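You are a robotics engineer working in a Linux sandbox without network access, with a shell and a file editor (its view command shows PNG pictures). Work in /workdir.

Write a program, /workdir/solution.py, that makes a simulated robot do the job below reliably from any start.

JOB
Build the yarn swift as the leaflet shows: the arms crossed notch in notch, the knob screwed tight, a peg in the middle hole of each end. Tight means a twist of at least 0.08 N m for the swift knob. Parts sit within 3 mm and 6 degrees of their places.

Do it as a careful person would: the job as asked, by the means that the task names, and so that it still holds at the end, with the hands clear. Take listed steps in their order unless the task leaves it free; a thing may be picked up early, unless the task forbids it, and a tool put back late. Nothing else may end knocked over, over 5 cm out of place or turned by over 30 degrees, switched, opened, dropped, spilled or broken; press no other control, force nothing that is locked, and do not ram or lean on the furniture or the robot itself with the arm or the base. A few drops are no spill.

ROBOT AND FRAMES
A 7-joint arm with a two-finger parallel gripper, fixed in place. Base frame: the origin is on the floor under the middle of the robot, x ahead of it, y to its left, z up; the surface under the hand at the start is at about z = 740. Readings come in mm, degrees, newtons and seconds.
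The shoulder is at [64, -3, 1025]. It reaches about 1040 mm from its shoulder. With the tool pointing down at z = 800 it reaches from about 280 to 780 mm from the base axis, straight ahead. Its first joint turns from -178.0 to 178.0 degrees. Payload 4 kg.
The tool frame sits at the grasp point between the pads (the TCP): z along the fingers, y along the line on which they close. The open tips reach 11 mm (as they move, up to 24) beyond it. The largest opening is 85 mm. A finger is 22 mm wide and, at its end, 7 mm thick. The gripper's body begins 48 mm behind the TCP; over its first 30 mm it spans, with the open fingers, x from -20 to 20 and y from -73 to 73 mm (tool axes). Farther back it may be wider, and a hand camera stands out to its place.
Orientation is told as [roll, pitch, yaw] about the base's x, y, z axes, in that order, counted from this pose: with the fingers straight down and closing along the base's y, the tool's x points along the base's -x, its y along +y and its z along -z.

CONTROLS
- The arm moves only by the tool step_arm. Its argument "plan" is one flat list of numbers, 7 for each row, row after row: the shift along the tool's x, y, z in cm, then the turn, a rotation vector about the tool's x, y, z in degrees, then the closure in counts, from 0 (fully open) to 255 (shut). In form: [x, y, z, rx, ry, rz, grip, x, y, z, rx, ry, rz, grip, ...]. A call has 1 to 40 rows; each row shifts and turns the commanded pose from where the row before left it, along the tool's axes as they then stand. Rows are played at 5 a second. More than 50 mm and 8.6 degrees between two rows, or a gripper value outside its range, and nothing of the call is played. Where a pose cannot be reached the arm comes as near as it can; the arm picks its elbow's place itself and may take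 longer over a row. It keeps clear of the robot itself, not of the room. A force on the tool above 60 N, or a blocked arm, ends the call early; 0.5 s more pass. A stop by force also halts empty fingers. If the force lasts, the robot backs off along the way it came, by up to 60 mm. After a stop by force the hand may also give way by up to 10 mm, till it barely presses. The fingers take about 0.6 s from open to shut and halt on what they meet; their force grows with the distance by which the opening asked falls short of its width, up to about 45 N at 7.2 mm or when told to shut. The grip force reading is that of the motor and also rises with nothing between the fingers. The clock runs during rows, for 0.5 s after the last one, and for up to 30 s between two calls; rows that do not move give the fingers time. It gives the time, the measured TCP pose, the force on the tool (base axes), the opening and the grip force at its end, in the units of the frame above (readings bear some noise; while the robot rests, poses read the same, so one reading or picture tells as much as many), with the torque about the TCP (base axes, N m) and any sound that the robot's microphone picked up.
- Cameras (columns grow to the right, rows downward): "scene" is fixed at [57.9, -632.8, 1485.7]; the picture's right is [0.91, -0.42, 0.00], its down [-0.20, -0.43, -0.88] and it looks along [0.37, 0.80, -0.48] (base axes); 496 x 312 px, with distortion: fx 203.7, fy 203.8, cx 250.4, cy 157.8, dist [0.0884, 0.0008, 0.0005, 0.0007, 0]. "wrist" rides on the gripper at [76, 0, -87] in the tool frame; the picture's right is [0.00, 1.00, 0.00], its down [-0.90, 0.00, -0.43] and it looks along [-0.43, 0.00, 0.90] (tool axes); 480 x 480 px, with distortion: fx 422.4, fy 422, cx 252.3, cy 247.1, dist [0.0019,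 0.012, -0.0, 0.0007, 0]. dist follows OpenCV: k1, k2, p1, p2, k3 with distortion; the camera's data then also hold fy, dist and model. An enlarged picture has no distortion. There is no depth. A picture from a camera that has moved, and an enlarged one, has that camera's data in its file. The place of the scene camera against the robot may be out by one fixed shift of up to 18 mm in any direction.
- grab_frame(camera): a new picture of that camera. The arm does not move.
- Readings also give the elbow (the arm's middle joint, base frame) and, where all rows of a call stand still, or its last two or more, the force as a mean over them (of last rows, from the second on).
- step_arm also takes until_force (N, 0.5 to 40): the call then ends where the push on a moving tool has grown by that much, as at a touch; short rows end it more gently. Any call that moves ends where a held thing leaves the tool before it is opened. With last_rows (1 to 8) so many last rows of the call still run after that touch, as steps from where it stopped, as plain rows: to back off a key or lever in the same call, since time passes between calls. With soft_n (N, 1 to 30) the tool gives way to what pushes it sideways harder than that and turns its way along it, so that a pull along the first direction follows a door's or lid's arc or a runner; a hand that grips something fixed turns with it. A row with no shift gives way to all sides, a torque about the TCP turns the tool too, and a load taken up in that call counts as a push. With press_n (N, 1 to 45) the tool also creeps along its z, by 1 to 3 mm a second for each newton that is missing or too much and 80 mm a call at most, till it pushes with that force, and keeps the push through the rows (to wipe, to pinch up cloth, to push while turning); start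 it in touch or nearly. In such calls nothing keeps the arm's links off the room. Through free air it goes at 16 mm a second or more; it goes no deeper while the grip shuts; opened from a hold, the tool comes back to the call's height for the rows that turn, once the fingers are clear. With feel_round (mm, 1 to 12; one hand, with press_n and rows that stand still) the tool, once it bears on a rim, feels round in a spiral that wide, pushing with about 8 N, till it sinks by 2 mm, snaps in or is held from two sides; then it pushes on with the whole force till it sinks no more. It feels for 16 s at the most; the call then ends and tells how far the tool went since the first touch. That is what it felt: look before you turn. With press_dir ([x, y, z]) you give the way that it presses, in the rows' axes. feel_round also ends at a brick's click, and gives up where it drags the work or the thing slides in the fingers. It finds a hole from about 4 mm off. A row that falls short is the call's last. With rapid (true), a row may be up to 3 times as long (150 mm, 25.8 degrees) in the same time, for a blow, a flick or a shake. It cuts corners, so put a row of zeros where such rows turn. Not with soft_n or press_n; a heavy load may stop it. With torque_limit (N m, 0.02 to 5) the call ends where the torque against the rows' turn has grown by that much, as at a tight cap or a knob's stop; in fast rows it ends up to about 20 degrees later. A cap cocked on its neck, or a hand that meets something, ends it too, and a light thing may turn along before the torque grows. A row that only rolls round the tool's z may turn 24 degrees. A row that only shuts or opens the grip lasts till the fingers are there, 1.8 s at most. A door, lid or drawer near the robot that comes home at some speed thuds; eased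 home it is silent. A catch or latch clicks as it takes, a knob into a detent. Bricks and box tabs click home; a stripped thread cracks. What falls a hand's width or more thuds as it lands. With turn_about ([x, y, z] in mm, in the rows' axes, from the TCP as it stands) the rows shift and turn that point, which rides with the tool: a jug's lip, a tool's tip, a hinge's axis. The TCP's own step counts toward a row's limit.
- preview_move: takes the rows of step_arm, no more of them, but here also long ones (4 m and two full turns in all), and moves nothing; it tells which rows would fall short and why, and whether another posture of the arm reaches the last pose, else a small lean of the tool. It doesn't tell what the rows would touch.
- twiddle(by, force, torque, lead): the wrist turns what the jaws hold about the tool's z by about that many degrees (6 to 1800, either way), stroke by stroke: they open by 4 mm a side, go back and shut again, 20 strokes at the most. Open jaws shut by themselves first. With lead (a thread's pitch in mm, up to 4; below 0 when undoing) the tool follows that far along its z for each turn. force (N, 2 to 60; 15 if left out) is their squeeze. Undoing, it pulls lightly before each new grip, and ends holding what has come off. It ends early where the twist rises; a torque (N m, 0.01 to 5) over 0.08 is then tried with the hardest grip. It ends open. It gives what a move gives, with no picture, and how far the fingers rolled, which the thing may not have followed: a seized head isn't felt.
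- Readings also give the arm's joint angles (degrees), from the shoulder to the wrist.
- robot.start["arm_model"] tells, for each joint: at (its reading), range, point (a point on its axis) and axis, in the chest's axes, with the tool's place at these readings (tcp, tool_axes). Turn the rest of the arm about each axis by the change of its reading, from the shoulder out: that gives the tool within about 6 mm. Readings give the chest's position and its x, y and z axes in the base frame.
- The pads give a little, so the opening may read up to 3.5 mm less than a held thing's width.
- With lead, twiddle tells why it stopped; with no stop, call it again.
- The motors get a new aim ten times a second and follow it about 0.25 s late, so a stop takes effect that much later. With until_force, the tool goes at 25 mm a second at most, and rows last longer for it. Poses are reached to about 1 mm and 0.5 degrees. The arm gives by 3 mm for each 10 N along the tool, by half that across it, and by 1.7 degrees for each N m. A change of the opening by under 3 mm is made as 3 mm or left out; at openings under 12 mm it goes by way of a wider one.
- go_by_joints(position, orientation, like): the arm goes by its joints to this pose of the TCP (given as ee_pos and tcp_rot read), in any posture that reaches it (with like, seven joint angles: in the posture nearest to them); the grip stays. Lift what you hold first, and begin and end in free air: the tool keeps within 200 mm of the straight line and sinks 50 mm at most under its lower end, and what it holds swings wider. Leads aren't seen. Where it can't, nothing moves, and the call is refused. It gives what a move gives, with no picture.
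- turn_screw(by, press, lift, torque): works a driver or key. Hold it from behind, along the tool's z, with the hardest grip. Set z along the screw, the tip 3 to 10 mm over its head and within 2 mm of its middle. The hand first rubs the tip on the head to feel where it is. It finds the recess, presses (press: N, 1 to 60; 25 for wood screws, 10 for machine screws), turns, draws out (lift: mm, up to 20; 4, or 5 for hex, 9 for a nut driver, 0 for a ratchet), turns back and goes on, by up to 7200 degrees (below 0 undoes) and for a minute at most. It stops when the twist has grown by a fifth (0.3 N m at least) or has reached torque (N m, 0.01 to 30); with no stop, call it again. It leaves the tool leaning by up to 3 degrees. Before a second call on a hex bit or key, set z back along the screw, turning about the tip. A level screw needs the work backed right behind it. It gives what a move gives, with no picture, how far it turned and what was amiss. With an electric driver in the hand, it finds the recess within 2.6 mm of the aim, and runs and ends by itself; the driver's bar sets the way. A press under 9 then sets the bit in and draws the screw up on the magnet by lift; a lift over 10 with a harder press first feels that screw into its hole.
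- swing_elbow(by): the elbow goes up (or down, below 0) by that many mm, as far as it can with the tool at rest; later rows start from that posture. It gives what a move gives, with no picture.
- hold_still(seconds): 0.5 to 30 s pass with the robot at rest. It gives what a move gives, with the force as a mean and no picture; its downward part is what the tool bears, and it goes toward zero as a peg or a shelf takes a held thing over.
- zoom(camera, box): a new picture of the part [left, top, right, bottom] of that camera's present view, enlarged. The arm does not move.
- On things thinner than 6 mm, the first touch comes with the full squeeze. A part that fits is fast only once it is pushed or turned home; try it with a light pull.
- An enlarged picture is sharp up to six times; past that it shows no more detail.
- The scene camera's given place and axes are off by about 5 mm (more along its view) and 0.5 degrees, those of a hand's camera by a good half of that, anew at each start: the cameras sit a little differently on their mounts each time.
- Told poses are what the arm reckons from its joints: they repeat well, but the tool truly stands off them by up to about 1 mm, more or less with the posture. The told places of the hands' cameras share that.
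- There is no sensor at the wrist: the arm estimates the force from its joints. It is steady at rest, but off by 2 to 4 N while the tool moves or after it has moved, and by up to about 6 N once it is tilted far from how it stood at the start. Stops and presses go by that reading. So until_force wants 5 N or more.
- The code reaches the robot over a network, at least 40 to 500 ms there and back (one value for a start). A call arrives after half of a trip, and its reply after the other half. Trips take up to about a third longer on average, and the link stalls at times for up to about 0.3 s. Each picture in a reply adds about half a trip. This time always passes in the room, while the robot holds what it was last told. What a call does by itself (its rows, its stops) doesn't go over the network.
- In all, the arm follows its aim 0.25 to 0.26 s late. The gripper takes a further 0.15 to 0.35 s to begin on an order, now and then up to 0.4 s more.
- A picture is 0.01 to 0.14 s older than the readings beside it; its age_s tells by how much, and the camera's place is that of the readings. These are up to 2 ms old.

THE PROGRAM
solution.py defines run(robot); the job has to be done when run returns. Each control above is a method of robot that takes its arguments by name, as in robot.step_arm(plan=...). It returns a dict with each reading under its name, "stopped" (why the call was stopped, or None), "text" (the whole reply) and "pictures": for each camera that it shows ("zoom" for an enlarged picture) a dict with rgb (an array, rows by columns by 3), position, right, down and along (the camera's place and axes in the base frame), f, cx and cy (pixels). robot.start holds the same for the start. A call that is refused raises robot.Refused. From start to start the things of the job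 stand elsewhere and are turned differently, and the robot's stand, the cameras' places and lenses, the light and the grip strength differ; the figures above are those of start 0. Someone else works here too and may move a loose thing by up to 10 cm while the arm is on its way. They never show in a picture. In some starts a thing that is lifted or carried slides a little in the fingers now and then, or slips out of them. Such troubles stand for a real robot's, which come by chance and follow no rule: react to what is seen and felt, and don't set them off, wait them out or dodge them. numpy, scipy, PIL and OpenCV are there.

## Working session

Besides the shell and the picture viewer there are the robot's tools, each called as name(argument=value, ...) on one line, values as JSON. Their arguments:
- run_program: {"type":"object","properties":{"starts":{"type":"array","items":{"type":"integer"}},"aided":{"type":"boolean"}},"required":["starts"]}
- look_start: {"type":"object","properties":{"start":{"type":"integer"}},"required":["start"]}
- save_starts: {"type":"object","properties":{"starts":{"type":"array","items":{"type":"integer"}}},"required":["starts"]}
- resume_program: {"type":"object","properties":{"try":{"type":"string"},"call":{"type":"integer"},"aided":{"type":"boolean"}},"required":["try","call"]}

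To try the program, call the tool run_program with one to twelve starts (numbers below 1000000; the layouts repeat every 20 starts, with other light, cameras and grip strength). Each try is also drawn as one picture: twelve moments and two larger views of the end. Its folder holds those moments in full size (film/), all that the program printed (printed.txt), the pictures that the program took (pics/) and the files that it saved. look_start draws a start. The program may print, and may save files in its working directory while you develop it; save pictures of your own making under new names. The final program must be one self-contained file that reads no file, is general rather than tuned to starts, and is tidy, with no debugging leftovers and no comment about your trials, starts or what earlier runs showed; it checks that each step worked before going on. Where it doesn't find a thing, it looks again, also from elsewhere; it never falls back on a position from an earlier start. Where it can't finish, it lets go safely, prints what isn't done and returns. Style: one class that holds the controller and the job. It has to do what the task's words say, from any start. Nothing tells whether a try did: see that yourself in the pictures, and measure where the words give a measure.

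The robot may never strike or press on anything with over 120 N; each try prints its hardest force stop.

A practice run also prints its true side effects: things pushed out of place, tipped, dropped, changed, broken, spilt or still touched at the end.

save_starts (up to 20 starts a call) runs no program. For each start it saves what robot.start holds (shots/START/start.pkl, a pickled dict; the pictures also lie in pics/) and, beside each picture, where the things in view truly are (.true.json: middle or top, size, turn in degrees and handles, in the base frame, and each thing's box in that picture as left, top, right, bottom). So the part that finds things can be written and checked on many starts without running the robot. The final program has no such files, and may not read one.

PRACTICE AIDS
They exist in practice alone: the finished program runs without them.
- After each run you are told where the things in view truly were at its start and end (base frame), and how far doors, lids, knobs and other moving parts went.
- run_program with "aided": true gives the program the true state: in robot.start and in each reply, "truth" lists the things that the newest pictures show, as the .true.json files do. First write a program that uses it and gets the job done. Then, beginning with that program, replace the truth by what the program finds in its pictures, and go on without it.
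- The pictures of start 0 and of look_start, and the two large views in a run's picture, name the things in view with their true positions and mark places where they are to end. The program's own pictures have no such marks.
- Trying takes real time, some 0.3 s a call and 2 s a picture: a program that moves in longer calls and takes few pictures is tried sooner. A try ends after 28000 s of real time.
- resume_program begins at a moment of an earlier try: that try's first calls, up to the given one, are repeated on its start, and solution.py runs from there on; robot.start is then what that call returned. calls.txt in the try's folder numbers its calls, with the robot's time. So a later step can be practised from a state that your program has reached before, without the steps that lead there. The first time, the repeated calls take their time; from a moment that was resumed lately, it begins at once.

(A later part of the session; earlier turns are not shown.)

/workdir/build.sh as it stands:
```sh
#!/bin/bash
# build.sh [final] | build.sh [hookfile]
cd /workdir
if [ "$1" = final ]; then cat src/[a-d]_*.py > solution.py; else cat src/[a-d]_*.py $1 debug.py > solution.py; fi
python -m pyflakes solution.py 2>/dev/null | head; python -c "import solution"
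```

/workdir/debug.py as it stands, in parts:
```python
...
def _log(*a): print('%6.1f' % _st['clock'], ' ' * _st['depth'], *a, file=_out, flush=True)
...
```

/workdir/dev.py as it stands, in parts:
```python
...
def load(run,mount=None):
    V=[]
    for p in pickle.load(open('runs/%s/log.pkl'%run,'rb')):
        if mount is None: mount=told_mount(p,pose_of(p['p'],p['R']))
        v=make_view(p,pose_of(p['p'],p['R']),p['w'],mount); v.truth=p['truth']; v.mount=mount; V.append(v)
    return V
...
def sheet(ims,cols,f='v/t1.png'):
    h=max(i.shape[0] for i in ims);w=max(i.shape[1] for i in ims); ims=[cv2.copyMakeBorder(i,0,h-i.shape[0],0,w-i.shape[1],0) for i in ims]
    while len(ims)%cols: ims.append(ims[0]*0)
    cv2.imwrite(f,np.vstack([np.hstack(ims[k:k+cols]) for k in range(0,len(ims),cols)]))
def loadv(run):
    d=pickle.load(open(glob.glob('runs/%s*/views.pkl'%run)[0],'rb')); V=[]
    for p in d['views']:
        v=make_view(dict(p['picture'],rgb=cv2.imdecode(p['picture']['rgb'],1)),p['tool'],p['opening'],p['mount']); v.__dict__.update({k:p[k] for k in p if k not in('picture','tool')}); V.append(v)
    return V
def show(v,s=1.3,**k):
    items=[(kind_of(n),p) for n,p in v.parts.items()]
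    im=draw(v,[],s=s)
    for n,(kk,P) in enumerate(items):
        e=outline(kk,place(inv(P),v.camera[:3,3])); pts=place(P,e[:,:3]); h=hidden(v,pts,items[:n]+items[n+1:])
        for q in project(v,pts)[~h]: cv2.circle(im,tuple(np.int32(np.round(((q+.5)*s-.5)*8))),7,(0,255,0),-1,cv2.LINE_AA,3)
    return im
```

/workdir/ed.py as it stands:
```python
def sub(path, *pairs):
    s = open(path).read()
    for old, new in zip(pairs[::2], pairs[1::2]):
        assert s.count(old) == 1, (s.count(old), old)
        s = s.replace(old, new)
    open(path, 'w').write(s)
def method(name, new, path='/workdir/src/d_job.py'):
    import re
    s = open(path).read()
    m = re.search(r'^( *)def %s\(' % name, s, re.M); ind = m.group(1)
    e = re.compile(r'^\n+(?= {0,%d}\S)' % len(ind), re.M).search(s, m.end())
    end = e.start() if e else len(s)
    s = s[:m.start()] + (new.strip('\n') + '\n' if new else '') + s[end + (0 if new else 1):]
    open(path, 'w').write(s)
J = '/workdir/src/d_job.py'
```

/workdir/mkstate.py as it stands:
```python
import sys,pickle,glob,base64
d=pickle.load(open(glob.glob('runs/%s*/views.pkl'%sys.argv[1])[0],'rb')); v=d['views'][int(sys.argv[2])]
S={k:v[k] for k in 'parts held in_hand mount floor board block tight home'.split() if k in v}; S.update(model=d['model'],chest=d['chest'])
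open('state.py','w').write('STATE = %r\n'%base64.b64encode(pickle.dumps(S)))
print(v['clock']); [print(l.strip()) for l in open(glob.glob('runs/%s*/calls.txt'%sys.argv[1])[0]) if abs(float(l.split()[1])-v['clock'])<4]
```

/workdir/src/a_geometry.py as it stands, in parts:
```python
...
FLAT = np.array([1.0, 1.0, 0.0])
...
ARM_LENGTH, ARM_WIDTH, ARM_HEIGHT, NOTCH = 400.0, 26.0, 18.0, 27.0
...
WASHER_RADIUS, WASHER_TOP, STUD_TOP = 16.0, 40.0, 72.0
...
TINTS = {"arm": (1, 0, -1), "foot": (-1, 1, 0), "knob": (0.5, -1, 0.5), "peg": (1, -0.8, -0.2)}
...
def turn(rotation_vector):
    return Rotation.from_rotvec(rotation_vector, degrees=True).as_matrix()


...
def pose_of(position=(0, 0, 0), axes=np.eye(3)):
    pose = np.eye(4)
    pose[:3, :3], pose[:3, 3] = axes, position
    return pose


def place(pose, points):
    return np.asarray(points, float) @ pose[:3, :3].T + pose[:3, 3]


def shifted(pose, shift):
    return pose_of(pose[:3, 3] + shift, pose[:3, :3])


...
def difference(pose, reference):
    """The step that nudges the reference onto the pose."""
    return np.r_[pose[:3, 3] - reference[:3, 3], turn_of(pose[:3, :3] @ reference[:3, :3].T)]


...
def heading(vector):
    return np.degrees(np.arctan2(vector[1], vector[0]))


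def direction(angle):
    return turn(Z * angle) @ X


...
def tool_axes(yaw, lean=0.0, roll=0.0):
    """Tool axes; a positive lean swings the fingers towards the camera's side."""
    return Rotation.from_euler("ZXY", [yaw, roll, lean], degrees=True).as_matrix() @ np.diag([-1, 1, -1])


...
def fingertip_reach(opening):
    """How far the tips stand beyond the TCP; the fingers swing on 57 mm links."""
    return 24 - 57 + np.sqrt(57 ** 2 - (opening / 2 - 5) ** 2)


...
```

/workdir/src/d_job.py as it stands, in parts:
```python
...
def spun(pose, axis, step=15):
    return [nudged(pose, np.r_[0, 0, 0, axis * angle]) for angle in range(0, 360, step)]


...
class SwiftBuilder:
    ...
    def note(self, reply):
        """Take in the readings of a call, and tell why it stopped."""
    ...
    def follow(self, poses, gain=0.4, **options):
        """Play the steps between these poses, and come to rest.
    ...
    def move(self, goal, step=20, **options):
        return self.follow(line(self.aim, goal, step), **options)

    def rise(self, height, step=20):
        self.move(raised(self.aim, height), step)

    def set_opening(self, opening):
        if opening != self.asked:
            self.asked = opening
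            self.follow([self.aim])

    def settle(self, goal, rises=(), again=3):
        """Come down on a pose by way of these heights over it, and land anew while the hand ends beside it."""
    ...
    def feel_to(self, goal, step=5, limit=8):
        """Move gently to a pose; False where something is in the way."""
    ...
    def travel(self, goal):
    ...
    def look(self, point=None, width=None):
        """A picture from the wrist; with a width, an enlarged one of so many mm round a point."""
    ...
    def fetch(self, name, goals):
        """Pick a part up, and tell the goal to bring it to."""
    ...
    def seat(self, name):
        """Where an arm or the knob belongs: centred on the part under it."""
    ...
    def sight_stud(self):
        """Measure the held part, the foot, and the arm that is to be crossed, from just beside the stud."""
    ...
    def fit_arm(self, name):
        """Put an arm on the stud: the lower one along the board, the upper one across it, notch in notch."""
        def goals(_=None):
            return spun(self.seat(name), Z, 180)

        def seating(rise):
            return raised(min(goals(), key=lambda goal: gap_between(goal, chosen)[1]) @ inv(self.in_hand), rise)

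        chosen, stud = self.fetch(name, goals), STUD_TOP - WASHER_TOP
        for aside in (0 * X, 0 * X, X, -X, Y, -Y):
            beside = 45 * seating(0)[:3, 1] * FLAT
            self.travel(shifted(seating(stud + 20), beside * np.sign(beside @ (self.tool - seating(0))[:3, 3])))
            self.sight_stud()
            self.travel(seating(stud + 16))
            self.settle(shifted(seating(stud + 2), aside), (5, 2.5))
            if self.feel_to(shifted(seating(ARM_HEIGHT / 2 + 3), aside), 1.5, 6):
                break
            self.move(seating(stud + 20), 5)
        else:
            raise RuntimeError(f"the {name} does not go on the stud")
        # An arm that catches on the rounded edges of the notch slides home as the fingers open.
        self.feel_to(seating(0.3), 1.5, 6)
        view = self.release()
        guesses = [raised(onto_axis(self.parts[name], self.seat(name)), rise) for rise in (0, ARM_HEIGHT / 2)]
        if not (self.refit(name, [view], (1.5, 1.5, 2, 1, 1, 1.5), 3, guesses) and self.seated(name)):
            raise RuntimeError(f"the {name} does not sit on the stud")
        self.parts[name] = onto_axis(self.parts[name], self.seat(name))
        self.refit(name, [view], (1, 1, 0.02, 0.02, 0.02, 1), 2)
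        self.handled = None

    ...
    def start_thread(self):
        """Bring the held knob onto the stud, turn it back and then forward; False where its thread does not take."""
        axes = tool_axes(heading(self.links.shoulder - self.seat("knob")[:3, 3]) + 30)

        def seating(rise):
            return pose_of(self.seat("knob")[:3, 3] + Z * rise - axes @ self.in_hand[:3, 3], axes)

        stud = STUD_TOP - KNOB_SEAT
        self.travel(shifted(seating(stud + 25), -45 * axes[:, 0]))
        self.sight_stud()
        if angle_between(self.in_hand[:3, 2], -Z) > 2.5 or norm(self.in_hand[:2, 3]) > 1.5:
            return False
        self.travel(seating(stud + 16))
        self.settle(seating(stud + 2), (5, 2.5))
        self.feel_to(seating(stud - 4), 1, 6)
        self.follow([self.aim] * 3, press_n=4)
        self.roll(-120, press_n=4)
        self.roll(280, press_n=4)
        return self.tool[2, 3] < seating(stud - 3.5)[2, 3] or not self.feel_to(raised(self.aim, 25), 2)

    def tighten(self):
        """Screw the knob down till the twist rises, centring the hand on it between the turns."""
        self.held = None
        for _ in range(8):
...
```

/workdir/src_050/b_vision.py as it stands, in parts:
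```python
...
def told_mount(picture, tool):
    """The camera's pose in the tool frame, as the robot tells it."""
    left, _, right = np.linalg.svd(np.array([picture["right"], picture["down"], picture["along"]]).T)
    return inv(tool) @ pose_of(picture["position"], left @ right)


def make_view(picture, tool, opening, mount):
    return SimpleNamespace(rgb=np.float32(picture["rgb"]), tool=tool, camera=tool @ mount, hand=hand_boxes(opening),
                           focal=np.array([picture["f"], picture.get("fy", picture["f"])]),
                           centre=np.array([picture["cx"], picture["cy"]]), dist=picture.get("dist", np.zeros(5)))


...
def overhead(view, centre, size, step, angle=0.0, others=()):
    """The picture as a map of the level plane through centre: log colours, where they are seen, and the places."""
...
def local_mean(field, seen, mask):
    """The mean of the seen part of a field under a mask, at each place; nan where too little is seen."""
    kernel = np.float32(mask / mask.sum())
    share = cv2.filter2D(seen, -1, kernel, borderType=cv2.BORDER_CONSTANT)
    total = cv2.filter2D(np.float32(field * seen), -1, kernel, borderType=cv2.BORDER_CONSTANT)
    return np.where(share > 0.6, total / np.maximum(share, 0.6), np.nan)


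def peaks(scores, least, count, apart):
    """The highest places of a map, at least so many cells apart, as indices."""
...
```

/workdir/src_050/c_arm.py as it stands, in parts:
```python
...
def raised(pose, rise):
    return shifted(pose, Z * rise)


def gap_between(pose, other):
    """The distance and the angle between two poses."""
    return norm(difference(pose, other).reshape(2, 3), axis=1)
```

View /workdir/v/t1.png

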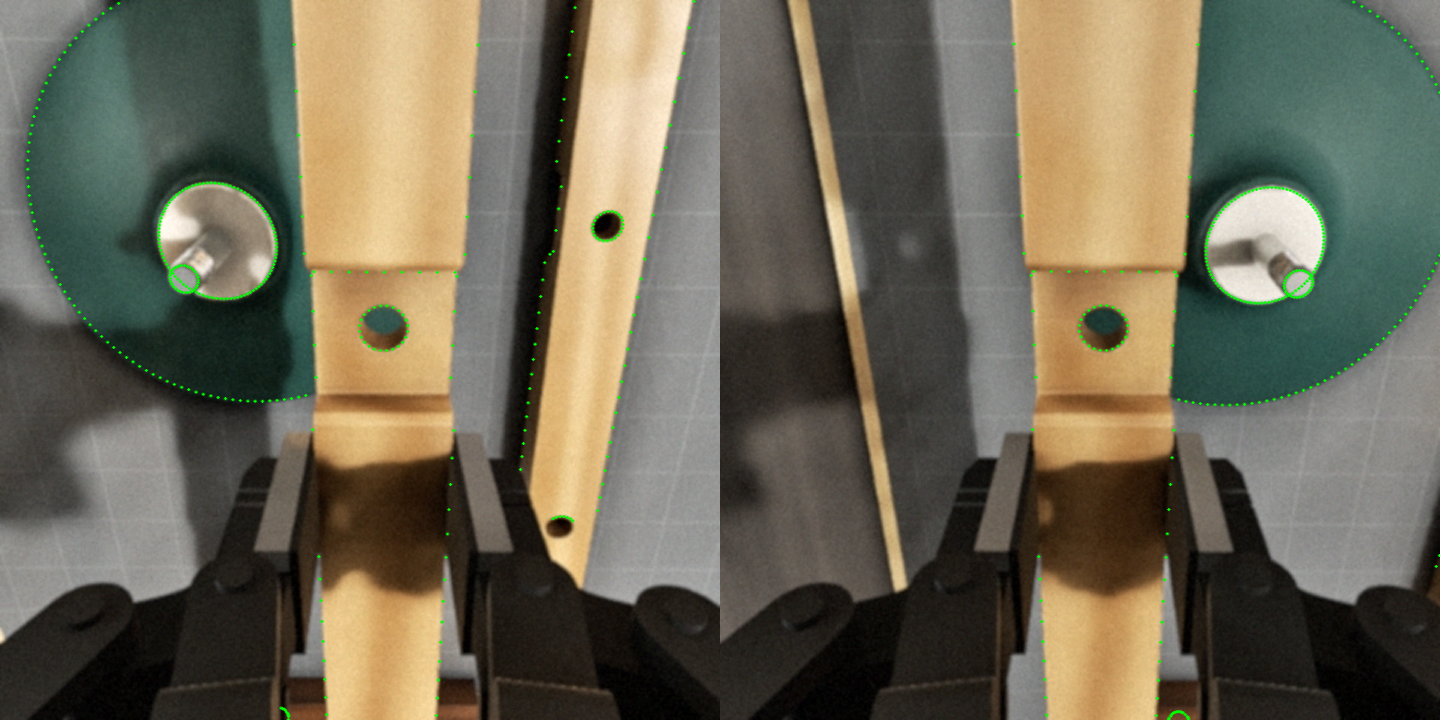

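```bash
cd /workdir && python mkstate.py 051_start17 22 && cat > h_x.py <<'EOF'
LIMIT=5000
def HOOK(b):
    name=b.held
    chosen=b.parts[name]
    def seating(rise):
        return raised(min(spun(b.seat(name), Z, 180), key=lambda goal: gap_between(goal, chosen)[1]) @ inv(b.in_hand), rise)
    b.sight_stud()
    for aside in (0*X, 0.6*Y, 0.7*X-0.7*Y, -0.5*X-0.5*Y, 0.6*X+0.6*Y):
        b.travel(seating(48)); b.settle(shifted(seating(34),aside),(5,2.5))
        if b.feel_to(shifted(seating(12),aside),1.5,6): _log('RES free',aside)
        else:
            b.look(place(b.parts[name],0*Z),60); t0=b.tool
            r=b.robot.step_arm(plan=[0,0,0,0,0,0,255]*2,press_n=6,feel_round=2); b.note(r)
            _log('RES',aside,difference(b.tool,seating(0)),r['text'][:420].replace('\n',' '))
            b.look(place(b.parts[name],0*Z),60)
        b.move(raised(b.aim,seating(52)[2,3]-b.tool[2,3]),2)
        b.travel(shifted(seating(52),45*seating(0)[:3,1]*FLAT)); b.sight_stud()
    return True
EOF
./build.sh "state.py h_x.py"
```

```text
123.1
54 119.3 s step_arm
55 119.4 s grab_frame
56 123.1 s step_arm
57 123.2 s grab_frame
58 125.6 s step_arm
59 126.8 s step_arm
```

resume_program(try="051_start17", call=57, aided=true)

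```text
start 17: the program ran to its end; ended at 234 s after 60 calls; force stops 0; side effects: swift arm is still touched; picture: runs/052_start17/film.png
truly, at the start (base frame, mm): swift arm middle [431.0, 162.0, 758.0], turned -45.0 degrees; swift arm middle [471.0, 202.0, 758.0], turned -45.0 degrees; swift peg middle [331.0, 410.0, 802.0], turned -45.0 degrees; swift peg middle [289.0, 452.0, 802.0], turned -45.0 degrees; swift peg middle [381.0, 459.0, 802.0], turned -45.0 degrees; swift peg middle [339.0, 501.0, 802.0], turned -45.0 degrees; swift knob middle [793.0, 45.0, 762.0], turned -39.0 degrees
truly, at the end (base frame, mm): swift arm middle [519.0, 251.0, 850.0], turned -45.0 degrees; swift arm middle [471.0, 202.0, 758.0], turned -45.0 degrees; swift peg middle [332.0, 410.0, 802.0], turned -45.0 degrees; swift peg middle [289.0, 452.0, 802.0], turned -45.0 degrees; swift peg middle [381.0, 459.0, 802.0], turned -45.0 degrees; swift peg middle [339.0, 501.0, 802.0], turned -45.0 degrees; swift knob middle [793.0, 45.0, 762.0], turned -39.0 degrees; swift foot middle [551.0, 282.0, 785.0], turned -45.0 degrees; yarn swift project board middle [526.0, 258.0, 752.0], turned -45.0 degrees; yarn swift leaflet middle [798.0, 437.0, 873.0], turned -52.0 degrees
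```

```bash
cd /workdir && grep "RES\|in hand\|= True sc\|!!" runs/052_start17/log.txt | cut -c1-520; cat > t.py <<'EOF'
exec(open('dev.py').read())
V=loadv('052')
ims=[cv2.resize(show(v,s=1),(400,400)) for v in V if v.focal[0]>600][:6]
sheet(ims,3)
EOF
python t.py
```

```text
 123.2    in hand [32.17 -0.08 22.42] [  0.43   0.08 -57.3 ] sc 0.87 w 26.0 err [ 1.3 -0.8  1.1] tilt 0 yaw -45.0
 123.2    = True sc 0.79 n 152 [551.54 282.22 748.99] ax [-0.  -0.  57.3] h 0.0 err [ 0.5  0.2 -0. ] tilt 0 yaw -45.0
 134.2  RES free [0. 0. 0.]
 141.4    in hand [32.16 -0.09 22.39] [  0.45   0.09 -57.3 ] sc 0.86 w 26.0 err [ 1.1 -0.5  0.6] tilt 0 yaw -45.0
 141.4    = True sc 0.82 n 152 [551.29 281.91 748.99] ax [-0.  -0.  57.3] h 0.0 err [ 0.3 -0.1 -0. ] tilt 0 yaw -45.0
 157.0  RES [0.  0.6 0. ] [0.31 0.16 0.98 0.38 0.26 0.4 ] clock: 157.0 ee_pos: [528.7, 304.9, 821.1] tcp_rot: [0.0, 0.0, 135.4] ft_force: [0.4, -0.4, 1.2] mean force: [-0.94, 0.51, 3.35] wrist_torque: [0.1, 0.04, 0.17] grip_width: 26.0 grasp_force: 32.9 joint angles: [56.8, 52.7, 45.7, 80.7, -39.6, 63.2, -49.1] elbow: [251.1, 278.0, 1275.8] joints allow a turn about the tool's z of: [140.0, -290.0] the tool went since the first touch: [0.3, -0.3, -18.7] chest position: [0.0
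 165.3    in hand [32.16 -0.09 22.25] [  0.37   0.08 -57.3 ] sc 0.85 w 26.0 err [ 0.6 -0.6  0.3] tilt 1 yaw -45.0
 165.3    = True sc 0.81 n 152 [551.5  282.11 748.99] ax [-0.  -0.  57.3] h 0.0 err [ 0.5  0.1 -0. ] tilt 0 yaw -45.0
 182.1  RES [ 0.7 -0.7  0. ] [-0.13 -0.42  0.57 -0.46 -0.44  0.03] clock: 182.1 ee_pos: [528.5, 304.5, 820.6] tcp_rot: [0.1, 1.0, 135.0] ft_force: [0.8, -0.7, 0.7] mean force: [0.39, -0.2, 3.37] wrist_torque: [0.15, 0.17, 0.07] grip_width: 26.0 grasp_force: 32.6 joint angles: [57.1, 52.5, 45.3, 81.0, -38.4, 62.3, -50.5] elbow: [248.9, 279.1, 1277.1] joints allow a turn about the tool's z of: [140.0, -290.0] the tool went since the first touch: [-0.3, 0.2, -19.0] chest position: [0.0
 190.4    in hand [32.25 -0.12 22.04] [  0.14   0.08 -57.3 ] sc 0.83 w 26.0 err [ 0.6 -0.5  0.8] tilt 1 yaw -45.0
 190.4    = True sc 0.82 n 152 [551.33 282.2  748.99] ax [-0.  -0.  57.3] h 0.0 err [ 0.3  0.2 -0. ] tilt 0 yaw -45.0
 205.1  RES [-0.5 -0.5 -0. ] [-0.05 -0.19  0.65 -0.13  0.04  0.04] clock: 205.1 ee_pos: [528.4, 304.8, 820.6] tcp_rot: [0.2, 0.2, 135.0] ft_force: [0.2, 0.3, 0.9] mean force: [0.0, -0.16, 2.36] wrist_torque: [-0.17, 0.05, 0.03] grip_width: 26.0 grasp_force: 32.7 joint angles: [56.2, 52.4, 44.3, 80.6, -38.1, 62.7, -50.5] elbow: [253.0, 275.1, 1278.0] joints allow a turn about the tool's z of: [140.0, -290.0] the tool went since the first touch: [0.5, 0.0, -18.7] chest position: [0.0,
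 213.5    in hand [32.26 -0.1  21.94] [ -0.03   0.06 -57.3 ] sc 0.84 w 26.0 err [ 1.  -0.5  0.8] tilt 1 yaw -45.0
 213.5    = True sc 0.81 n 152 [551.6  281.98 748.99] ax [-0.  -0.  57.3] h 0.0 err [ 0.6 -0.  -0. ] tilt 0 yaw -45.0
 226.9  RES [0.6 0.6 0. ] [-0.36  0.75 18.76 -0.05 -0.28 -0.15] clock: 226.9 ee_pos: [528.4, 305.5, 838.7] tcp_rot: [-0.1, 0.2, 134.8] ft_force: [1.5, -0.1, -1.5] mean force: [-0.72, -0.68, 2.93] wrist_torque: [-0.07, 0.3, -0.02] grip_width: 26.0 grasp_force: 32.6 joint angles: [56.3, 50.7, 44.4, 80.0, -36.8, 64.1, -51.6] elbow: [247.9, 269.0, 1288.0] joints allow a turn about the tool's z of: [140.0, -290.0] the tool went since the first touch: [-0.9, 0.1, -12.9] chest position:
 233.5    in hand [32.26 -0.09 21.58] [ -0.51   0.04 -57.3 ] sc 0.82 w 26.0 err [ 0.7 -1.   0.6] tilt 1 yaw -45.0
 233.5    = True sc 0.81 n 152 [551.51 282.1  748.99] ax [-0.  -0.  57.3] h 0.0 err [ 0.5  0.1 -0. ] tilt 0 yaw -45.0
```

View /workdir/v/t1.png

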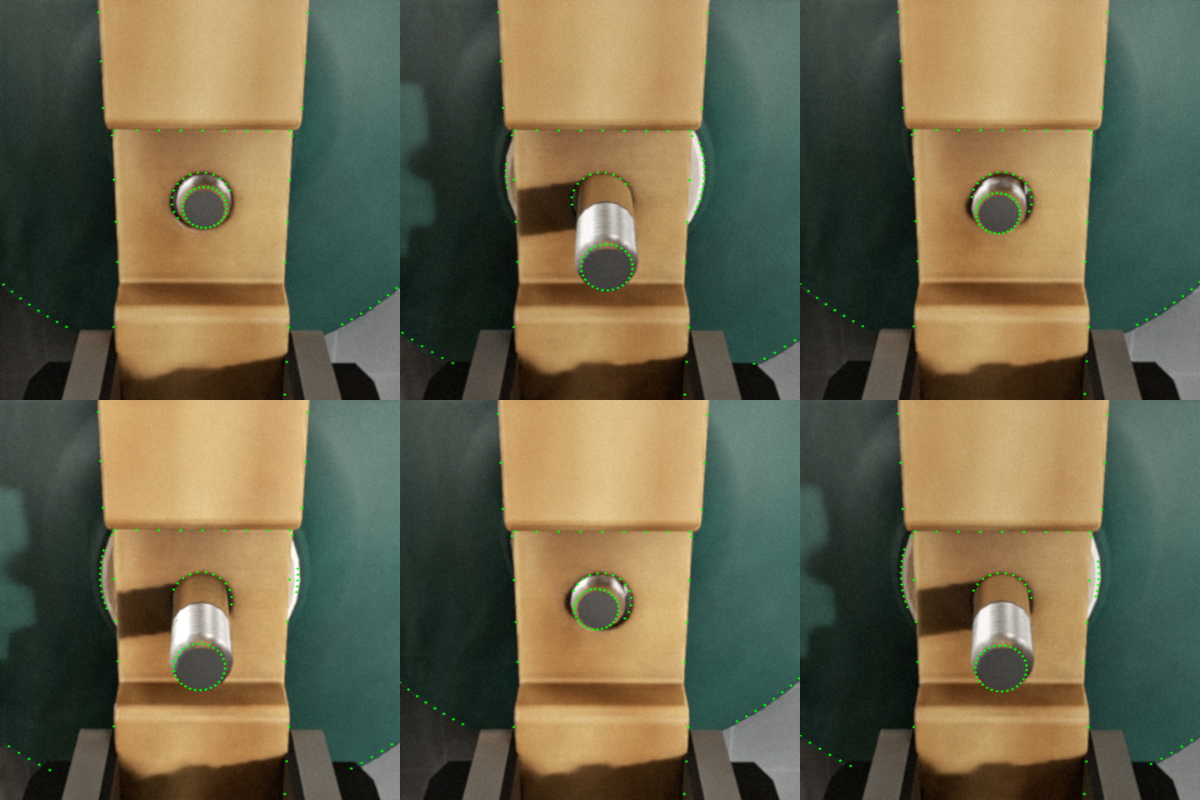

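```bash
cd /workdir && cat > /tmp/e1.py <<'EOF'
from ed import *
sub(J, '''        chosen, stud = self.fetch(name, goals), STUD_TOP - WASHER_TOP
        for aside in (0 * X, 0 * X, X, -X, Y, -Y):
''', '''        def above(rise):
            return self.tool[2, 3] > seating(rise)[2, 3]

        chosen, stud = self.fetch(name, goals), STUD_TOP - WASHER_TOP
        for _ in range(4):
''', '''            self.settle(shifted(seating(stud + 2), aside), (5, 2.5))
            if self.feel_to(shifted(seating(ARM_HEIGHT / 2 + 3), aside), 1.5, 6):
                break
            self.move(seating(stud + 20), 5)
''', '''            self.settle(seating(stud + 2), (5, 2.5))
            self.feel_to(seating(0.3), 1.5, 6)
            # The arm may catch on the stud's tip, on its shoulder and on the edges of the notch.
            for _ in range(3):
                if above(3):
                    self.follow([self.aim] * 2, press_n=6, feel_round=2)
            if not above(ARM_HEIGHT / 2 + 3):
                break
            self.rise(seating(stud + 20)[2, 3] - self.tool[2, 3], 3)
''', '''        # An arm that catches on the rounded edges of the notch slides home as the fingers open.
        self.feel_to(seating(0.3), 1.5, 6)
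''', '')
EOF
PYTHONPATH=. python /tmp/e1.py; sed -n 262,300p runs/051_start17/log.txt | cut -c1-170 | grep -v "^ *[0-9.]* *refit"; echo ...; sed -n 455,500p runs/051_start17/log.txt | cut -c1-170; cat > t.py <<'EOF'
exec(open('dev.py').read())
V=loadv('051_start17')
ims=[show(V[i],s=1.3) for i in (42,43,44,len(V)-1)]
sheet(ims,2)
print([t for t in V[-1].truth if 'arm' in t['name']])
EOF
python t.py
```

```text
 314.1    rough lower arm 1 0.63 0.51 0.50 0.48 [653.1   85.23 762.09] ax [41.72 39.27 -1.02] h 133.3
 314.1    rough lower arm 1 0.22 0.18 0.18 0.18 [381.58 423.84 757.08] ax [-4.85  3.65 56.98] h 148.0
 314.1    rough lower arm 1 0.25 0.24 0.22 0.21 [552.8  283.79 800.39] ax [-3.95  4.46 56.99] h -14.5
 314.1    rough lower arm 1 0.27 [513.78 246.72 851.83] ax [-2.02 -1.14 57.25] h 134.1
 314.1    rough lower arm 1 0.24 0.23 0.20 0.20 [516.99 246.6  757.25] ax [-1.22  0.11 57.29] h 136.0
 314.1    confirm lower arm .
 324.6     LOOK 43 <473.5 234.5 972.3|-150.1 25.1 0.2> 
 328.4     LOOK 44 <441.6 150.8 940.8|-120.4 49.9 0.1> 
 328.4     rough lower arm 2 0.20 0.19 0.17 0.16 [490.64 240.18 754.04] ax [ 1.21  1.2  57.27] h 133.2
 328.4     rough lower arm 2 0.23 0.22 0.01 0.01 [494.11 241.86 751.72] ax [41.71 39.24  1.92] h 133.3
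 328.4      = False sc 0.23 n 81
 328.4    confirm lower arm .
 334.2     LOOK 45 <625.7 80.0 970.7|-171.9 25.0 -0.1> 
 337.6     LOOK 46 <565.1 14.0 939.6|-141.9 49.7 0.2> 
 337.6     rough lower arm 2 0.16 0.00 0.00 -0.00 [637.57 106.88 764.87] ax [ 3.73  2.21 57.14] h 139.1
 337.6     rough lower arm 2 0.14 0.14 0.11 0.06 [636.67 105.94 762.25] ax [ -3.44  -3.22 -57.11] h 139.5
 337.6      = False sc 0.14 n 251
 337.6    confirm lower arm .
 344.1     LOOK 47 <356.1 383.0 968.3|-127.5 25.2 -0.0> 
 347.7     LOOK 48 <358.8 293.3 936.8|-97.7 50.1 0.1> 
 347.7     rough lower arm 2 0.20 0.20 0.19 0.19 [353.49 445.9  773.95] ax [ -1.63   1.26 -57.26] h 119.3
 347.7     rough lower arm 2 0.22 0.21 0.14 0.13 [350.36 448.95 770.67] ax [-2.   -4.96 57.05] h 118.3
 347.7      = False sc 0.22 n 282
 353.5    LOOK 49 <479.5 217.7 1098.0|-152.2 24.9 -0.2> 
 353.5    rough lower arm 1 0.61 0.44 0.43 0.42 [496.92 238.83 763.87] ax [41.82 39.07 -2.79] h 133.2
 353.5    rough lower arm 1 0.34 0.32 0.30 0.29 [407.32 351.23 757.05] ax [-0.35  1.29 57.28] h 121.4
 353.5    rough lower arm 1 0.37 0.37 0.35 0.33 [717.21  27.93 756.91] ax [ 2.23 -3.28 57.16] h 134.1
 353.5    rough lower arm 1 0.37 0.27 0.26 0.24 [391.23 426.3  757.87] ax [  1.38  -1.09 -57.27] h 112.3
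 353.5    rough lower arm 1 0.24 0.23 0.22 0.22 [553.28 285.04 798.94] ax [ 2.85  2.16 57.19] h 60.7
 353.5    rough lower arm 1 0.12 [511.45 251.02 850.05] ax [-1.11  3.92 57.15] h 135.5
 353.5    rough lower arm 1 0.18 0.16 0.04 0.04 [513.85 249.94 757.39] ax [ -2.99   1.43 -57.2 ] h 136.4
 353.5    confirm lower arm .
 364.6     LOOK 50 <689.2 26.0 965.7|-177.5 25.0 0.1> 
 368.0     LOOK 51 <623.2 -33.9 934.3|-147.4 49.9 -0.1> 
 368.0     rough lower arm 2 0.08 0.04 -0.01 -0.07 [630.02 114.7  757.03] ax [-0.96  0.43 57.29] h 138.5
 368.0     rough lower arm 2 -0.02 -0.04 -0.05 -0.11 [631.89 114.39 752.49] ax [  1.14   0.35 -57.29] h 138.2
 368.0      = False sc -0.02 n 223
 374.4    LOOK 52 <592.7 330.5 1097.7|-148.0 25.1 0.1> 
 374.4    rough lower arm 1 0.64 0.49 0.46 0.42 [494.85 229.7  761.83] ax [-8.02 -8.04 56.16] h 133.2
...
 607.3    rough lower arm 1 0.32 0.32 0.31 0.29 [393.53 404.41 758.16] ax [ -0.86   1.37 -57.28] h 121.2
 607.3    rough lower arm 1 0.34 0.31 0.21 0.21 [615.32 111.28 758.66] ax [-2.17  4.48 57.08] h 113.8
 607.3    rough lower arm 1 0.30 0.30 0.29 0.27 [551.17 286.55 798.42] ax [-0.03  2.04 57.26] h 49.1
 607.3    rough lower arm 1 0.22 [512.81 248.06 847.45] ax [ 4.61  2.15 57.07] h 135.9
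 607.3    rough lower arm 1 0.55 0.36 0.35 0.21 [508.75 237.69 762.69] ax [-41.47 -39.54  -0.05] h 133.6
 607.3    confirm lower arm .
 619.1     LOOK 90 <392.0 320.5 971.1|-135.9 25.3 0.2> 
 622.1     LOOK 91 <392.4 269.0 959.4|-105.7 38.2 -0.1> 
 622.1     rough lower arm 2 0.29 0.24 0.22 0.17 [374.96 368.46 759.63] ax [41.62 39.06  5.07] h 133.2
 622.1     rough lower arm 2 0.31 0.26 0.21 0.09 [366.18 363.74 757.92] ax [  8.07   6.31 -56.38] h 133.7
 622.1      = False sc 0.31 n 218
 627.2    LOOK 92 <486.7 282.7 973.5|-72.3 5.0 -0.1> 
 627.2    rough lower arm 1 0.92 0.38 0.36 0.33 [495.47 230.22 763.57] ax [-22.63 -21.36  48.11] h 133.3
 627.2    rough lower arm 1 0.28 0.26 0.26 0.25 [635.53 110.15 755.67] ax [ -4.45   5.09 -56.9 ] h 140.3
 627.2    rough lower arm 1 0.31 0.27 0.26 0.26 [621.65  90.26 759.22] ax [  2.63   1.23 -57.23] h 111.3
 627.2    rough lower arm 1 0.40 0.36 0.30 0.29 [423.93 335.57 757.25] ax [  1.32  -2.11 -57.25] h 160.2
 627.2    rough lower arm 1 0.35 0.33 0.30 0.26 [551.44 285.73 795.8 ] ax [-2.11  0.3  57.26] h 106.4
 627.2    rough lower arm 1 0.33 [517.94 252.66 849.4 ] ax [ 2.89 -1.17 57.22] h 131.9
 627.2    rough lower arm 1 0.22 0.22 0.21 0.17 [512.48 243.21 762.12] ax [39.8  41.2  -1.36] h 136.0
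 627.2    confirm lower arm .
 638.8     LOOK 93 <471.7 215.9 972.5|-152.0 24.7 0.0> 
 641.8     LOOK 94 <457.2 166.6 960.7|-122.3 38.1 -0.2> 
 641.8     rough lower arm 2 0.89 0.63 0.44 0.39 [495.92 230.59 763.83] ax [-23.63 -22.34  47.18] h 133.3
 641.8     rough lower arm 2 0.89 0.72 0.41 0.06 [495.93 230.59 763.84] ax [-23.66 -22.37  47.15] h 133.3
 641.8      = True sc 0.89 n 271 [495.92 230.59 763.83] ax [-23.63 -22.34  47.18] h 133.3 err [-0.1 -0.4 -0.2] tilt 34 yaw -47.0
 641.8  fit_arm lower arm
 641.8   take lower arm .
 641.8    grasp lower arm .
 641.8     plan lower arm .
 641.8      = False
 641.8    park lower arm
 641.8     grasp lower arm .
 641.8      plan lower arm .
 641.8       = False
 641.8      = False
 641.8    uncover lower arm
 641.8     plan lower arm .
 641.8       = .
 641.8     park upper arm
 641.8      grasp upper arm .
 641.8       plan upper arm .
 641.8        = False
 641.8       = False
 641.8     plan lower arm .
 641.8     plan lower arm .
 641.8     plan lower arm .
[{'name': 'swift arm', 'centre': [496.0, 231.0, 764.0], 'size': [400.0, 26.0, 18.0], 'yaw': -47.0, 'tilt': 34, 'foot_top_z': [749.0, 778.0]}, {'name': 'swift arm', 'centre': [471.0, 202.0, 758.0], 'size': [400.0, 26.0, 18.0], 'yaw': -45.0, 'tilt': 180, 'foot_top_z': [749.0, 767.0]}]
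```

View /workdir/v/t1.png

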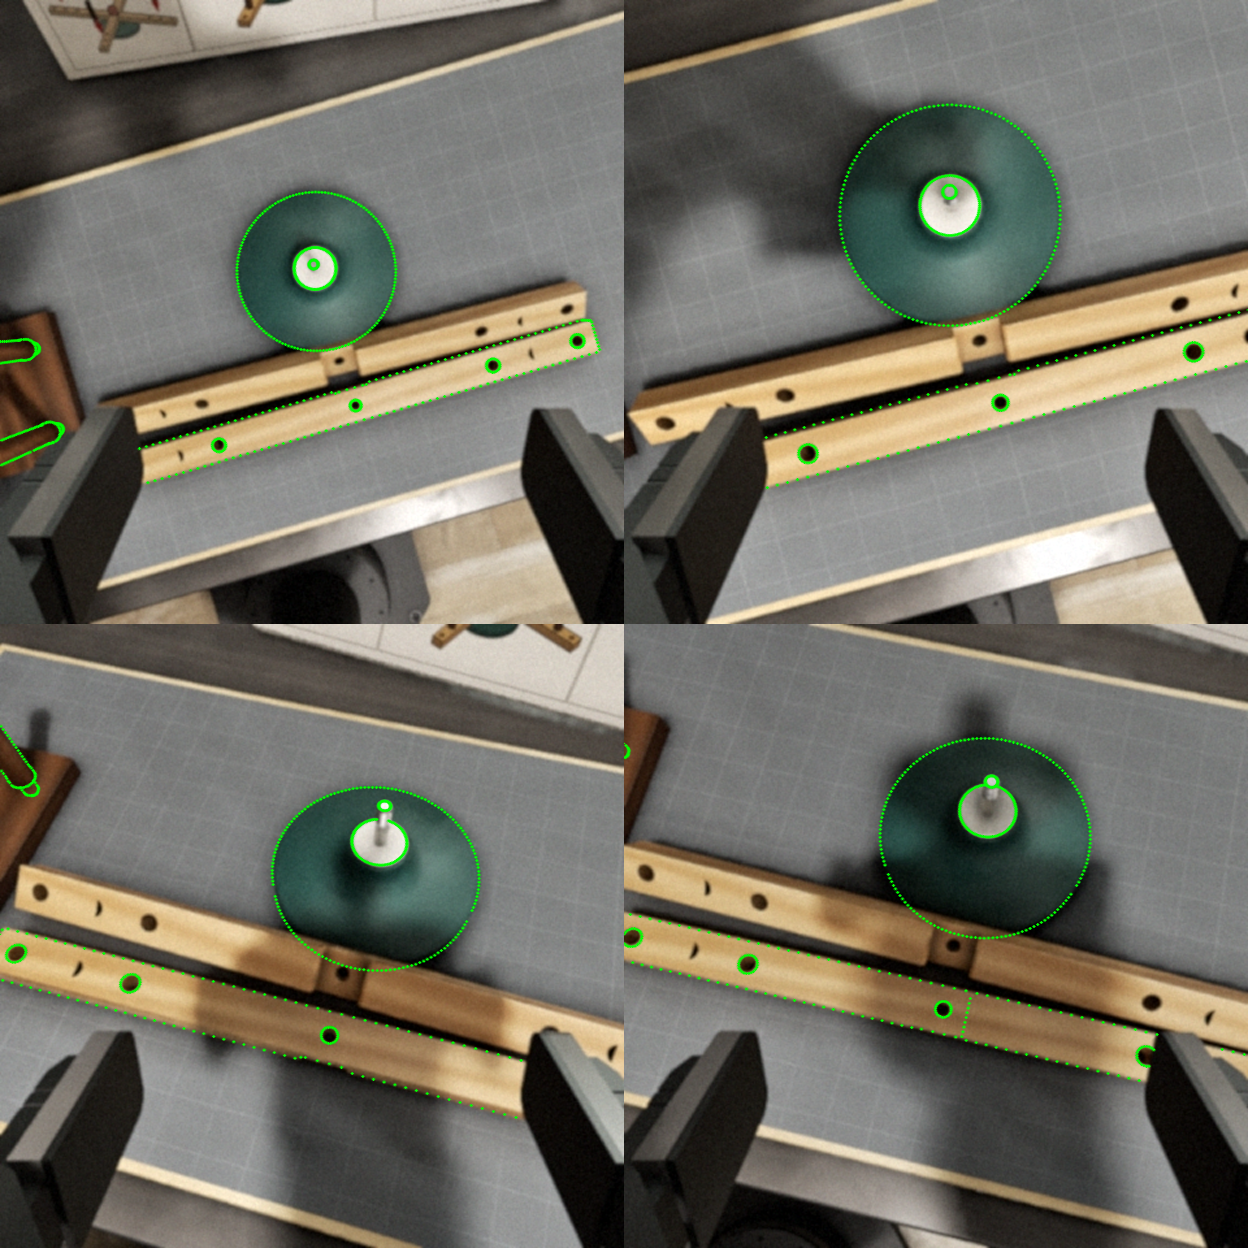

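```bash
cd /workdir && python mkstate.py 051_start17 41 && cat > h_x.py <<'EOF'
LIMIT=5000
def TT(b):
    d=b.robot.grab_frame(camera='wrist'); _st['truth']=d.get('truth') or _st['truth']
    return ' '.join('%s %s %d/%d'%(t['name'][6:],t['centre'],t['yaw'],t['tilt']) for t in d['truth'] if t['name'] in('swift arm','swift foot'))
def HOOK(b):
    b.parts['lower arm']=pose_of((495.9,230.6,763.8),turn(direction(133.3)*-34.6)@turn(Z*133.3))
    if b.parts['lower arm'][0,2]>0: b.parts['lower arm']=pose_of((495.9,230.6,763.8),turn(direction(133.3)*34.6)@turn(Z*133.3))
    _log('RES',TT(b))
    for name,along,shift,top in (('upper arm',0,-35,767),('lower arm',40,-20,778),('upper arm',40,-10,767)):
        p=b.parts[name]; b.set_opening(0)
        pt=place(p,X*along)*FLAT+Z*(top+fingertip_reach(0))
        g=pose_of(pt,tool_axes(heading(p[:3,0])))
        b.travel(raised(g,50)); b.feel_to(raised(g,-3),3,6)
        _log('RES touch',b.tool[2,3]-fingertip_reach(0))
        goal=shifted(b.aim,b.board[:3,1]*shift)
        r=b.move(goal,3,press_n=6); _log('RES',r,difference(b.tool,goal),b.force)
        b.rise(50); _log('RES',TT(b))
        b.parts[name]=shifted(p,b.board[:3,1]*shift)
    return True
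EOF
./build.sh "state.py h_x.py"
```

```text
310.5
160 306.6 s step_arm
161 306.7 s grab_frame
162 310.5 s step_arm
163 310.6 s grab_frame
164 314.1 s step_arm
165 314.2 s grab_frame
```

resume_program(try="051_start17", call=163, aided=true)

```text
start 17: the program ran to its end; ended at 347 s after 19 calls; force stops 0; side effects: none; picture: runs/053_start17/film.png
truly, at the start (base frame, mm): swift arm middle [431.0, 162.0, 758.0], turned -45.0 degrees; swift arm middle [471.0, 202.0, 758.0], turned -45.0 degrees; swift peg middle [331.0, 410.0, 802.0], turned -45.0 degrees; swift peg middle [289.0, 452.0, 802.0], turned -45.0 degrees; swift peg middle [381.0, 459.0, 802.0], turned -45.0 degrees; swift peg middle [339.0, 501.0, 802.0], turned -45.0 degrees; swift knob middle [793.0, 45.0, 762.0], turned -39.0 degrees
truly, at the end (base frame, mm): swift arm middle [488.0, 223.0, 758.0], turned -45.0 degrees; swift arm middle [470.0, 202.0, 758.0], turned -45.0 degrees; swift peg middle [331.0, 410.0, 802.0], turned -45.0 degrees; swift peg middle [289.0, 452.0, 802.0], turned -45.0 degrees; swift peg middle [339.0, 501.0, 802.0], turned -45.0 degrees; swift knob middle [793.0, 45.0, 762.0], turned -39.0 degrees; yarn swift project board middle [526.0, 258.0, 752.0], turned -45.0 degrees; swift foot middle [551.0, 282.0, 785.0], turned -45.0 degrees; yarn swift leaflet middle [798.0, 437.0, 873.0], turned -52.0 degrees
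```

```bash
cd /workdir && grep "RES\|!!\|STOP" runs/053_start17/log.txt | cut -c1-250
```

```text
 310.9  RES arm [488.0, 223.0, 758.0] -45/180 arm [470.0, 202.0, 758.0] -45/180 foot [551.0, 282.0, 785.0] -45/0
 321.3   STOP stopped in row 19: the force on the tool changed by as much as was asked None [470.5, 201.4, 790.9] [-1.1, -0.1, 1.2] 
 322.5   STOP stopped in row 3: the force on the tool changed by as much as was asked None [470.9, 201.7, 791.0] [0.2, -0.2, 1.0] 
 322.5  RES touch 767.2197217336865
 325.7  RES None [ 0.05 -0.36 -7.   -0.07  0.07  0.  ] [-0.3, 1.0, 1.0]
 327.1  RES arm [488.0, 223.0, 758.0] -45/180 arm [470.0, 202.0, 758.0] -45/180 foot [551.0, 282.0, 785.0] -45/0
 333.9  RES touch 775.0197217336864
 336.1  RES None [ 1.33  1.93 -7.87  0.34 -0.37  0.04] [2.1, 1.6, 5.5]
 337.5  RES arm [488.0, 223.0, 758.0] -45/180 arm [470.0, 202.0, 758.0] -45/180 foot [551.0, 282.0, 785.0] -45/0
 344.1  RES touch 764.3197217336865
 345.7  RES None [ 0.18 -0.45 -5.73  0.    0.   -0.12] [0.8, 0.0, 0.8]
 347.1  RES arm [488.0, 223.0, 758.0] -45/180 arm [470.0, 202.0, 758.0] -45/180 foot [551.0, 282.0, 785.0] -45/0
```

```bash
cd /workdir && cat > t.py <<'EOF'
exec(open('dev.py').read())
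import json
seen={}
for f in glob.glob('runs/*/views.pkl'):
    s=int(f.split('start')[1].split('/')[0])%20
    if s in seen and len(seen[s])>=2: continue
    try: d=pickle.load(open(f,'rb'))
    except Exception: continue
    for v in d['views']:
        for t in v.get('truth') or []:
            if 'leaflet' in t['name']: seen.setdefault(s,{})['l']=t
            if 'board' in t['name']: seen.setdefault(s,{})['b']=t
names=set()
for s in range(20):
    for f in glob.glob('shots/%d/**/*.true.json'%s,recursive=True):
        T=json.load(open(f)); T=T if isinstance(T,list) else T.get('things',T)
        for t in T:
            names.add(t['name'])
            if 'leaflet' in t['name']: seen.setdefault(s,{}).setdefault('l',t)
            if 'board' in t['name']: seen.setdefault(s,{}).setdefault('b',t)
print(names)
for s in sorted(seen):
    if len(seen[s])==2:
        l,b=seen[s]['l'],seen[s]['b']; B=pose_of(np.array(b['centre'])+35*direction(45),turn(Z*-45))
        print(s,place(inv(B),l['centre'])[:2].round(),l['yaw']+45,l['size'],l.get('tilt'),l.get('foot_top_z'))
EOF
python t.py
```

```text
{'swift foot', 'swift peg', 'yarn swift leaflet', 'swift arm', 'yarn swift project board', 'swift knob'}
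0 [ 90. 314.] -1.0 [420.0, 193.0, 265.0] 0 [740.0, 1005.0]
1 [-12. 292.] 2.0 [420.0, 193.0, 265.0] 0 [740.0, 1005.0]
2 [ 49. 295.] 3.0 [420.0, 193.0, 265.0] 0 [740.0, 1005.0]
3 [ 20. 296.] 1.0 [420.0, 193.0, 265.0] 0 [740.0, 1005.0]
4 [-25. 319.] 4.0 [420.0, 193.0, 265.0] 0 [740.0, 1005.0]
5 [ 55. 313.] -2.0 [420.0, 193.0, 265.0] 0 [740.0, 1005.0]
6 [ 12. 311.] 5.0 [420.0, 193.0, 265.0] 0 [740.0, 1005.0]
7 [ 98. 286.] -10.0 [420.0, 193.0, 265.0] 0 [740.0, 1005.0]
8 [-127.  288.] -6.0 [420.0, 193.0, 265.0] 0 [740.0, 1005.0]
9 [-74. 287.] -5.0 [420.0, 193.0, 265.0] 0 [740.0, 1005.0]
10 [-103.  280.] 9.0 [420.0, 193.0, 265.0] 0 [740.0, 1005.0]
11 [-27. 290.] 4.0 [420.0, 193.0, 265.0] 0 [740.0, 1005.0]
12 [119. 290.] 1.0 [420.0, 193.0, 265.0] 0 [740.0, 1005.0]
13 [  4. 319.] 7.0 [420.0, 193.0, 265.0] 0 [740.0, 1005.0]
14 [-83. 321.] -1.0 [420.0, 193.0, 265.0] 0 [740.0, 1005.0]
15 [-26. 324.] 3.0 [420.0, 193.0, 265.0] 0 [740.0, 1005.0]
16 [122. 324.] 1.0 [420.0, 193.0, 265.0] 0 [740.0, 1005.0]
17 [ 66. 284.] -7.0 [420.0, 193.0, 265.0] 0 [740.0, 1005.0]
18 [118. 307.] 7.0 [420.0, 193.0, 265.0] 0 [740.0, 1005.0]
```

```bash
cd /workdir && cat > t.py <<'EOF'
exec(open('dev.py').read())
import json
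ims=[]
for s in range(20):
    d=pickle.load(open('shots/%d/start.pkl'%s,'rb')); p=d['pictures']['scene']
    tool=pose_of(d['ee_pos'],tool_axes(0)); v=make_view(p,tool,85,told_mount(p,tool))
    T=[t for f in glob.glob('shots/%d/**/*.true.json'%s,recursive=True) for t in json.load(open(f)) if t['name']=='swift foot']
    out=[]
    for clip in (9,0.15):
        colours,seen,grid=overhead(v,np.array([400,300,759.]),1300,6.5)
        field=colours@TINTS['foot']; field=np.clip(field-np.median(field[seen>0]),-clip,clip)
        ranges=np.hypot(*np.mgrid[-16:17,-16:17])
        sc=local_mean(field,seen,ranges<9)-local_mean(field,seen,(ranges>12)&(ranges<16))
        out.append([(int(norm((grid[q]-T[0]['centre'])[:2])) if T else tuple(grid[q][:2].astype(int)),round(float(sc[q]),2)) for q in peaks(sc,.05,3,20)])
    print(s,*out)
EOF
python t.py 2>&1 | sed 's/np.int64//g' | cut -c1-200
```

```text
Traceback (most recent call last):
  File "/workdir/t.py", line 7, in <module>
    T=[t for f in glob.glob('shots/%d/**/*.true.json'%s,recursive=True) for t in json.load(open(f)) if t['name']=='swift foot']
                                                                                                       ~^^^^^^^^
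TypeError: string indices must be integers, not 'str'
```

```bash
cd /workdir && sed -i "s/for t in json.load(open(f)) if/for t in json.load(open(f))['things'] if/" t.py && python t.py 2>&1 | sed 's/np.int64//g' | cut -c1-200
```

```text
0 [(((608), (293)), 0.27), (((985), (865)), 0.27), (((322), (384)), 0.15)] [(((322), (378)), 0.11), (((608), (287)), 0.1), (((985), (865)), 0.1)]
1 [(15, 0.31), (362, 0.2), (294, 0.12)] [(5, 0.09), (294, 0.09), (304, 0.08)]
2 [(5, 0.32), (311, 0.16), (173, 0.12)] [(309, 0.12), (14, 0.1), (511, 0.07)]
3 [(455, 0.29), (3, 0.28), (307, 0.12)] [(455, 0.11), (307, 0.09), (16, 0.08)]
4 [(15, 0.34), (313, 0.17), (178, 0.11)] [(311, 0.13), (14, 0.12), (178, 0.07)]
5 [(((985), (755)), 0.31), (((582), (384)), 0.28), (((283), (475)), 0.15)] [(((276), (475)), 0.11), (((978), (755)), 0.1), (((582), (378)), 0.07)]
6 [(7, 0.32), (441, 0.29), (304, 0.13)] [(441, 0.11), (302, 0.1), (16, 0.09)]
7 [(24, 0.3), (306, 0.12), (187, 0.12)] [(303, 0.09), (19, 0.09), (229, 0.08)]
8 [(5, 0.37), (318, 0.17), (172, 0.12)] [(316, 0.12), (8, 0.1), (285, 0.07)]
9 [(10, 0.25), (425, 0.24), (311, 0.17)] [(310, 0.12), (425, 0.1), (270, 0.09)]
10 [(21, 0.25), (315, 0.09), (176, 0.08)] [(34, 0.08), (316, 0.08), (181, 0.06)]
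11 [(481, 0.33), (10, 0.24), (312, 0.17)] [(310, 0.13), (481, 0.12), (161, 0.08)]
12 [(24, 0.26), (318, 0.13), (161, 0.09)] [(312, 0.11), (161, 0.08), (31, 0.07)]
13 [(402, 0.24), (28, 0.24), (299, 0.13)] [(299, 0.11), (407, 0.09), (141, 0.08)]
14 [(44, 0.15), (277, 0.11), (234, 0.08)] [(283, 0.09), (44, 0.08), (233, 0.05)]
15 [(416, 0.23), (23, 0.21), (290, 0.14)] [(291, 0.12), (416, 0.09), (138, 0.08)]
16 [(((595), (339)), 0.31), (((315), (423)), 0.17), (((458), (436)), 0.12)] [(((315), (423)), 0.13), (((595), (332)), 0.12), (((699), (59)), 0.07)]
17 [(((549), (274)), 0.31), (((816), (911)), 0.29), (((257), (358)), 0.18)] [(((257), (352)), 0.14), (((816), (904)), 0.12), (((543), (261)), 0.1)]
18 [(5, 0.27), (303, 0.17), (169, 0.11)] [(303, 0.13), (10, 0.09), (461, 0.08)]
19 [(((543), (332)), 0.2), (((250), (423)), 0.13), (((419), (592)), 0.11)] [(((250), (423)), 0.11), (((419), (592)), 0.09), (((536), (326)), 0.07)]
```

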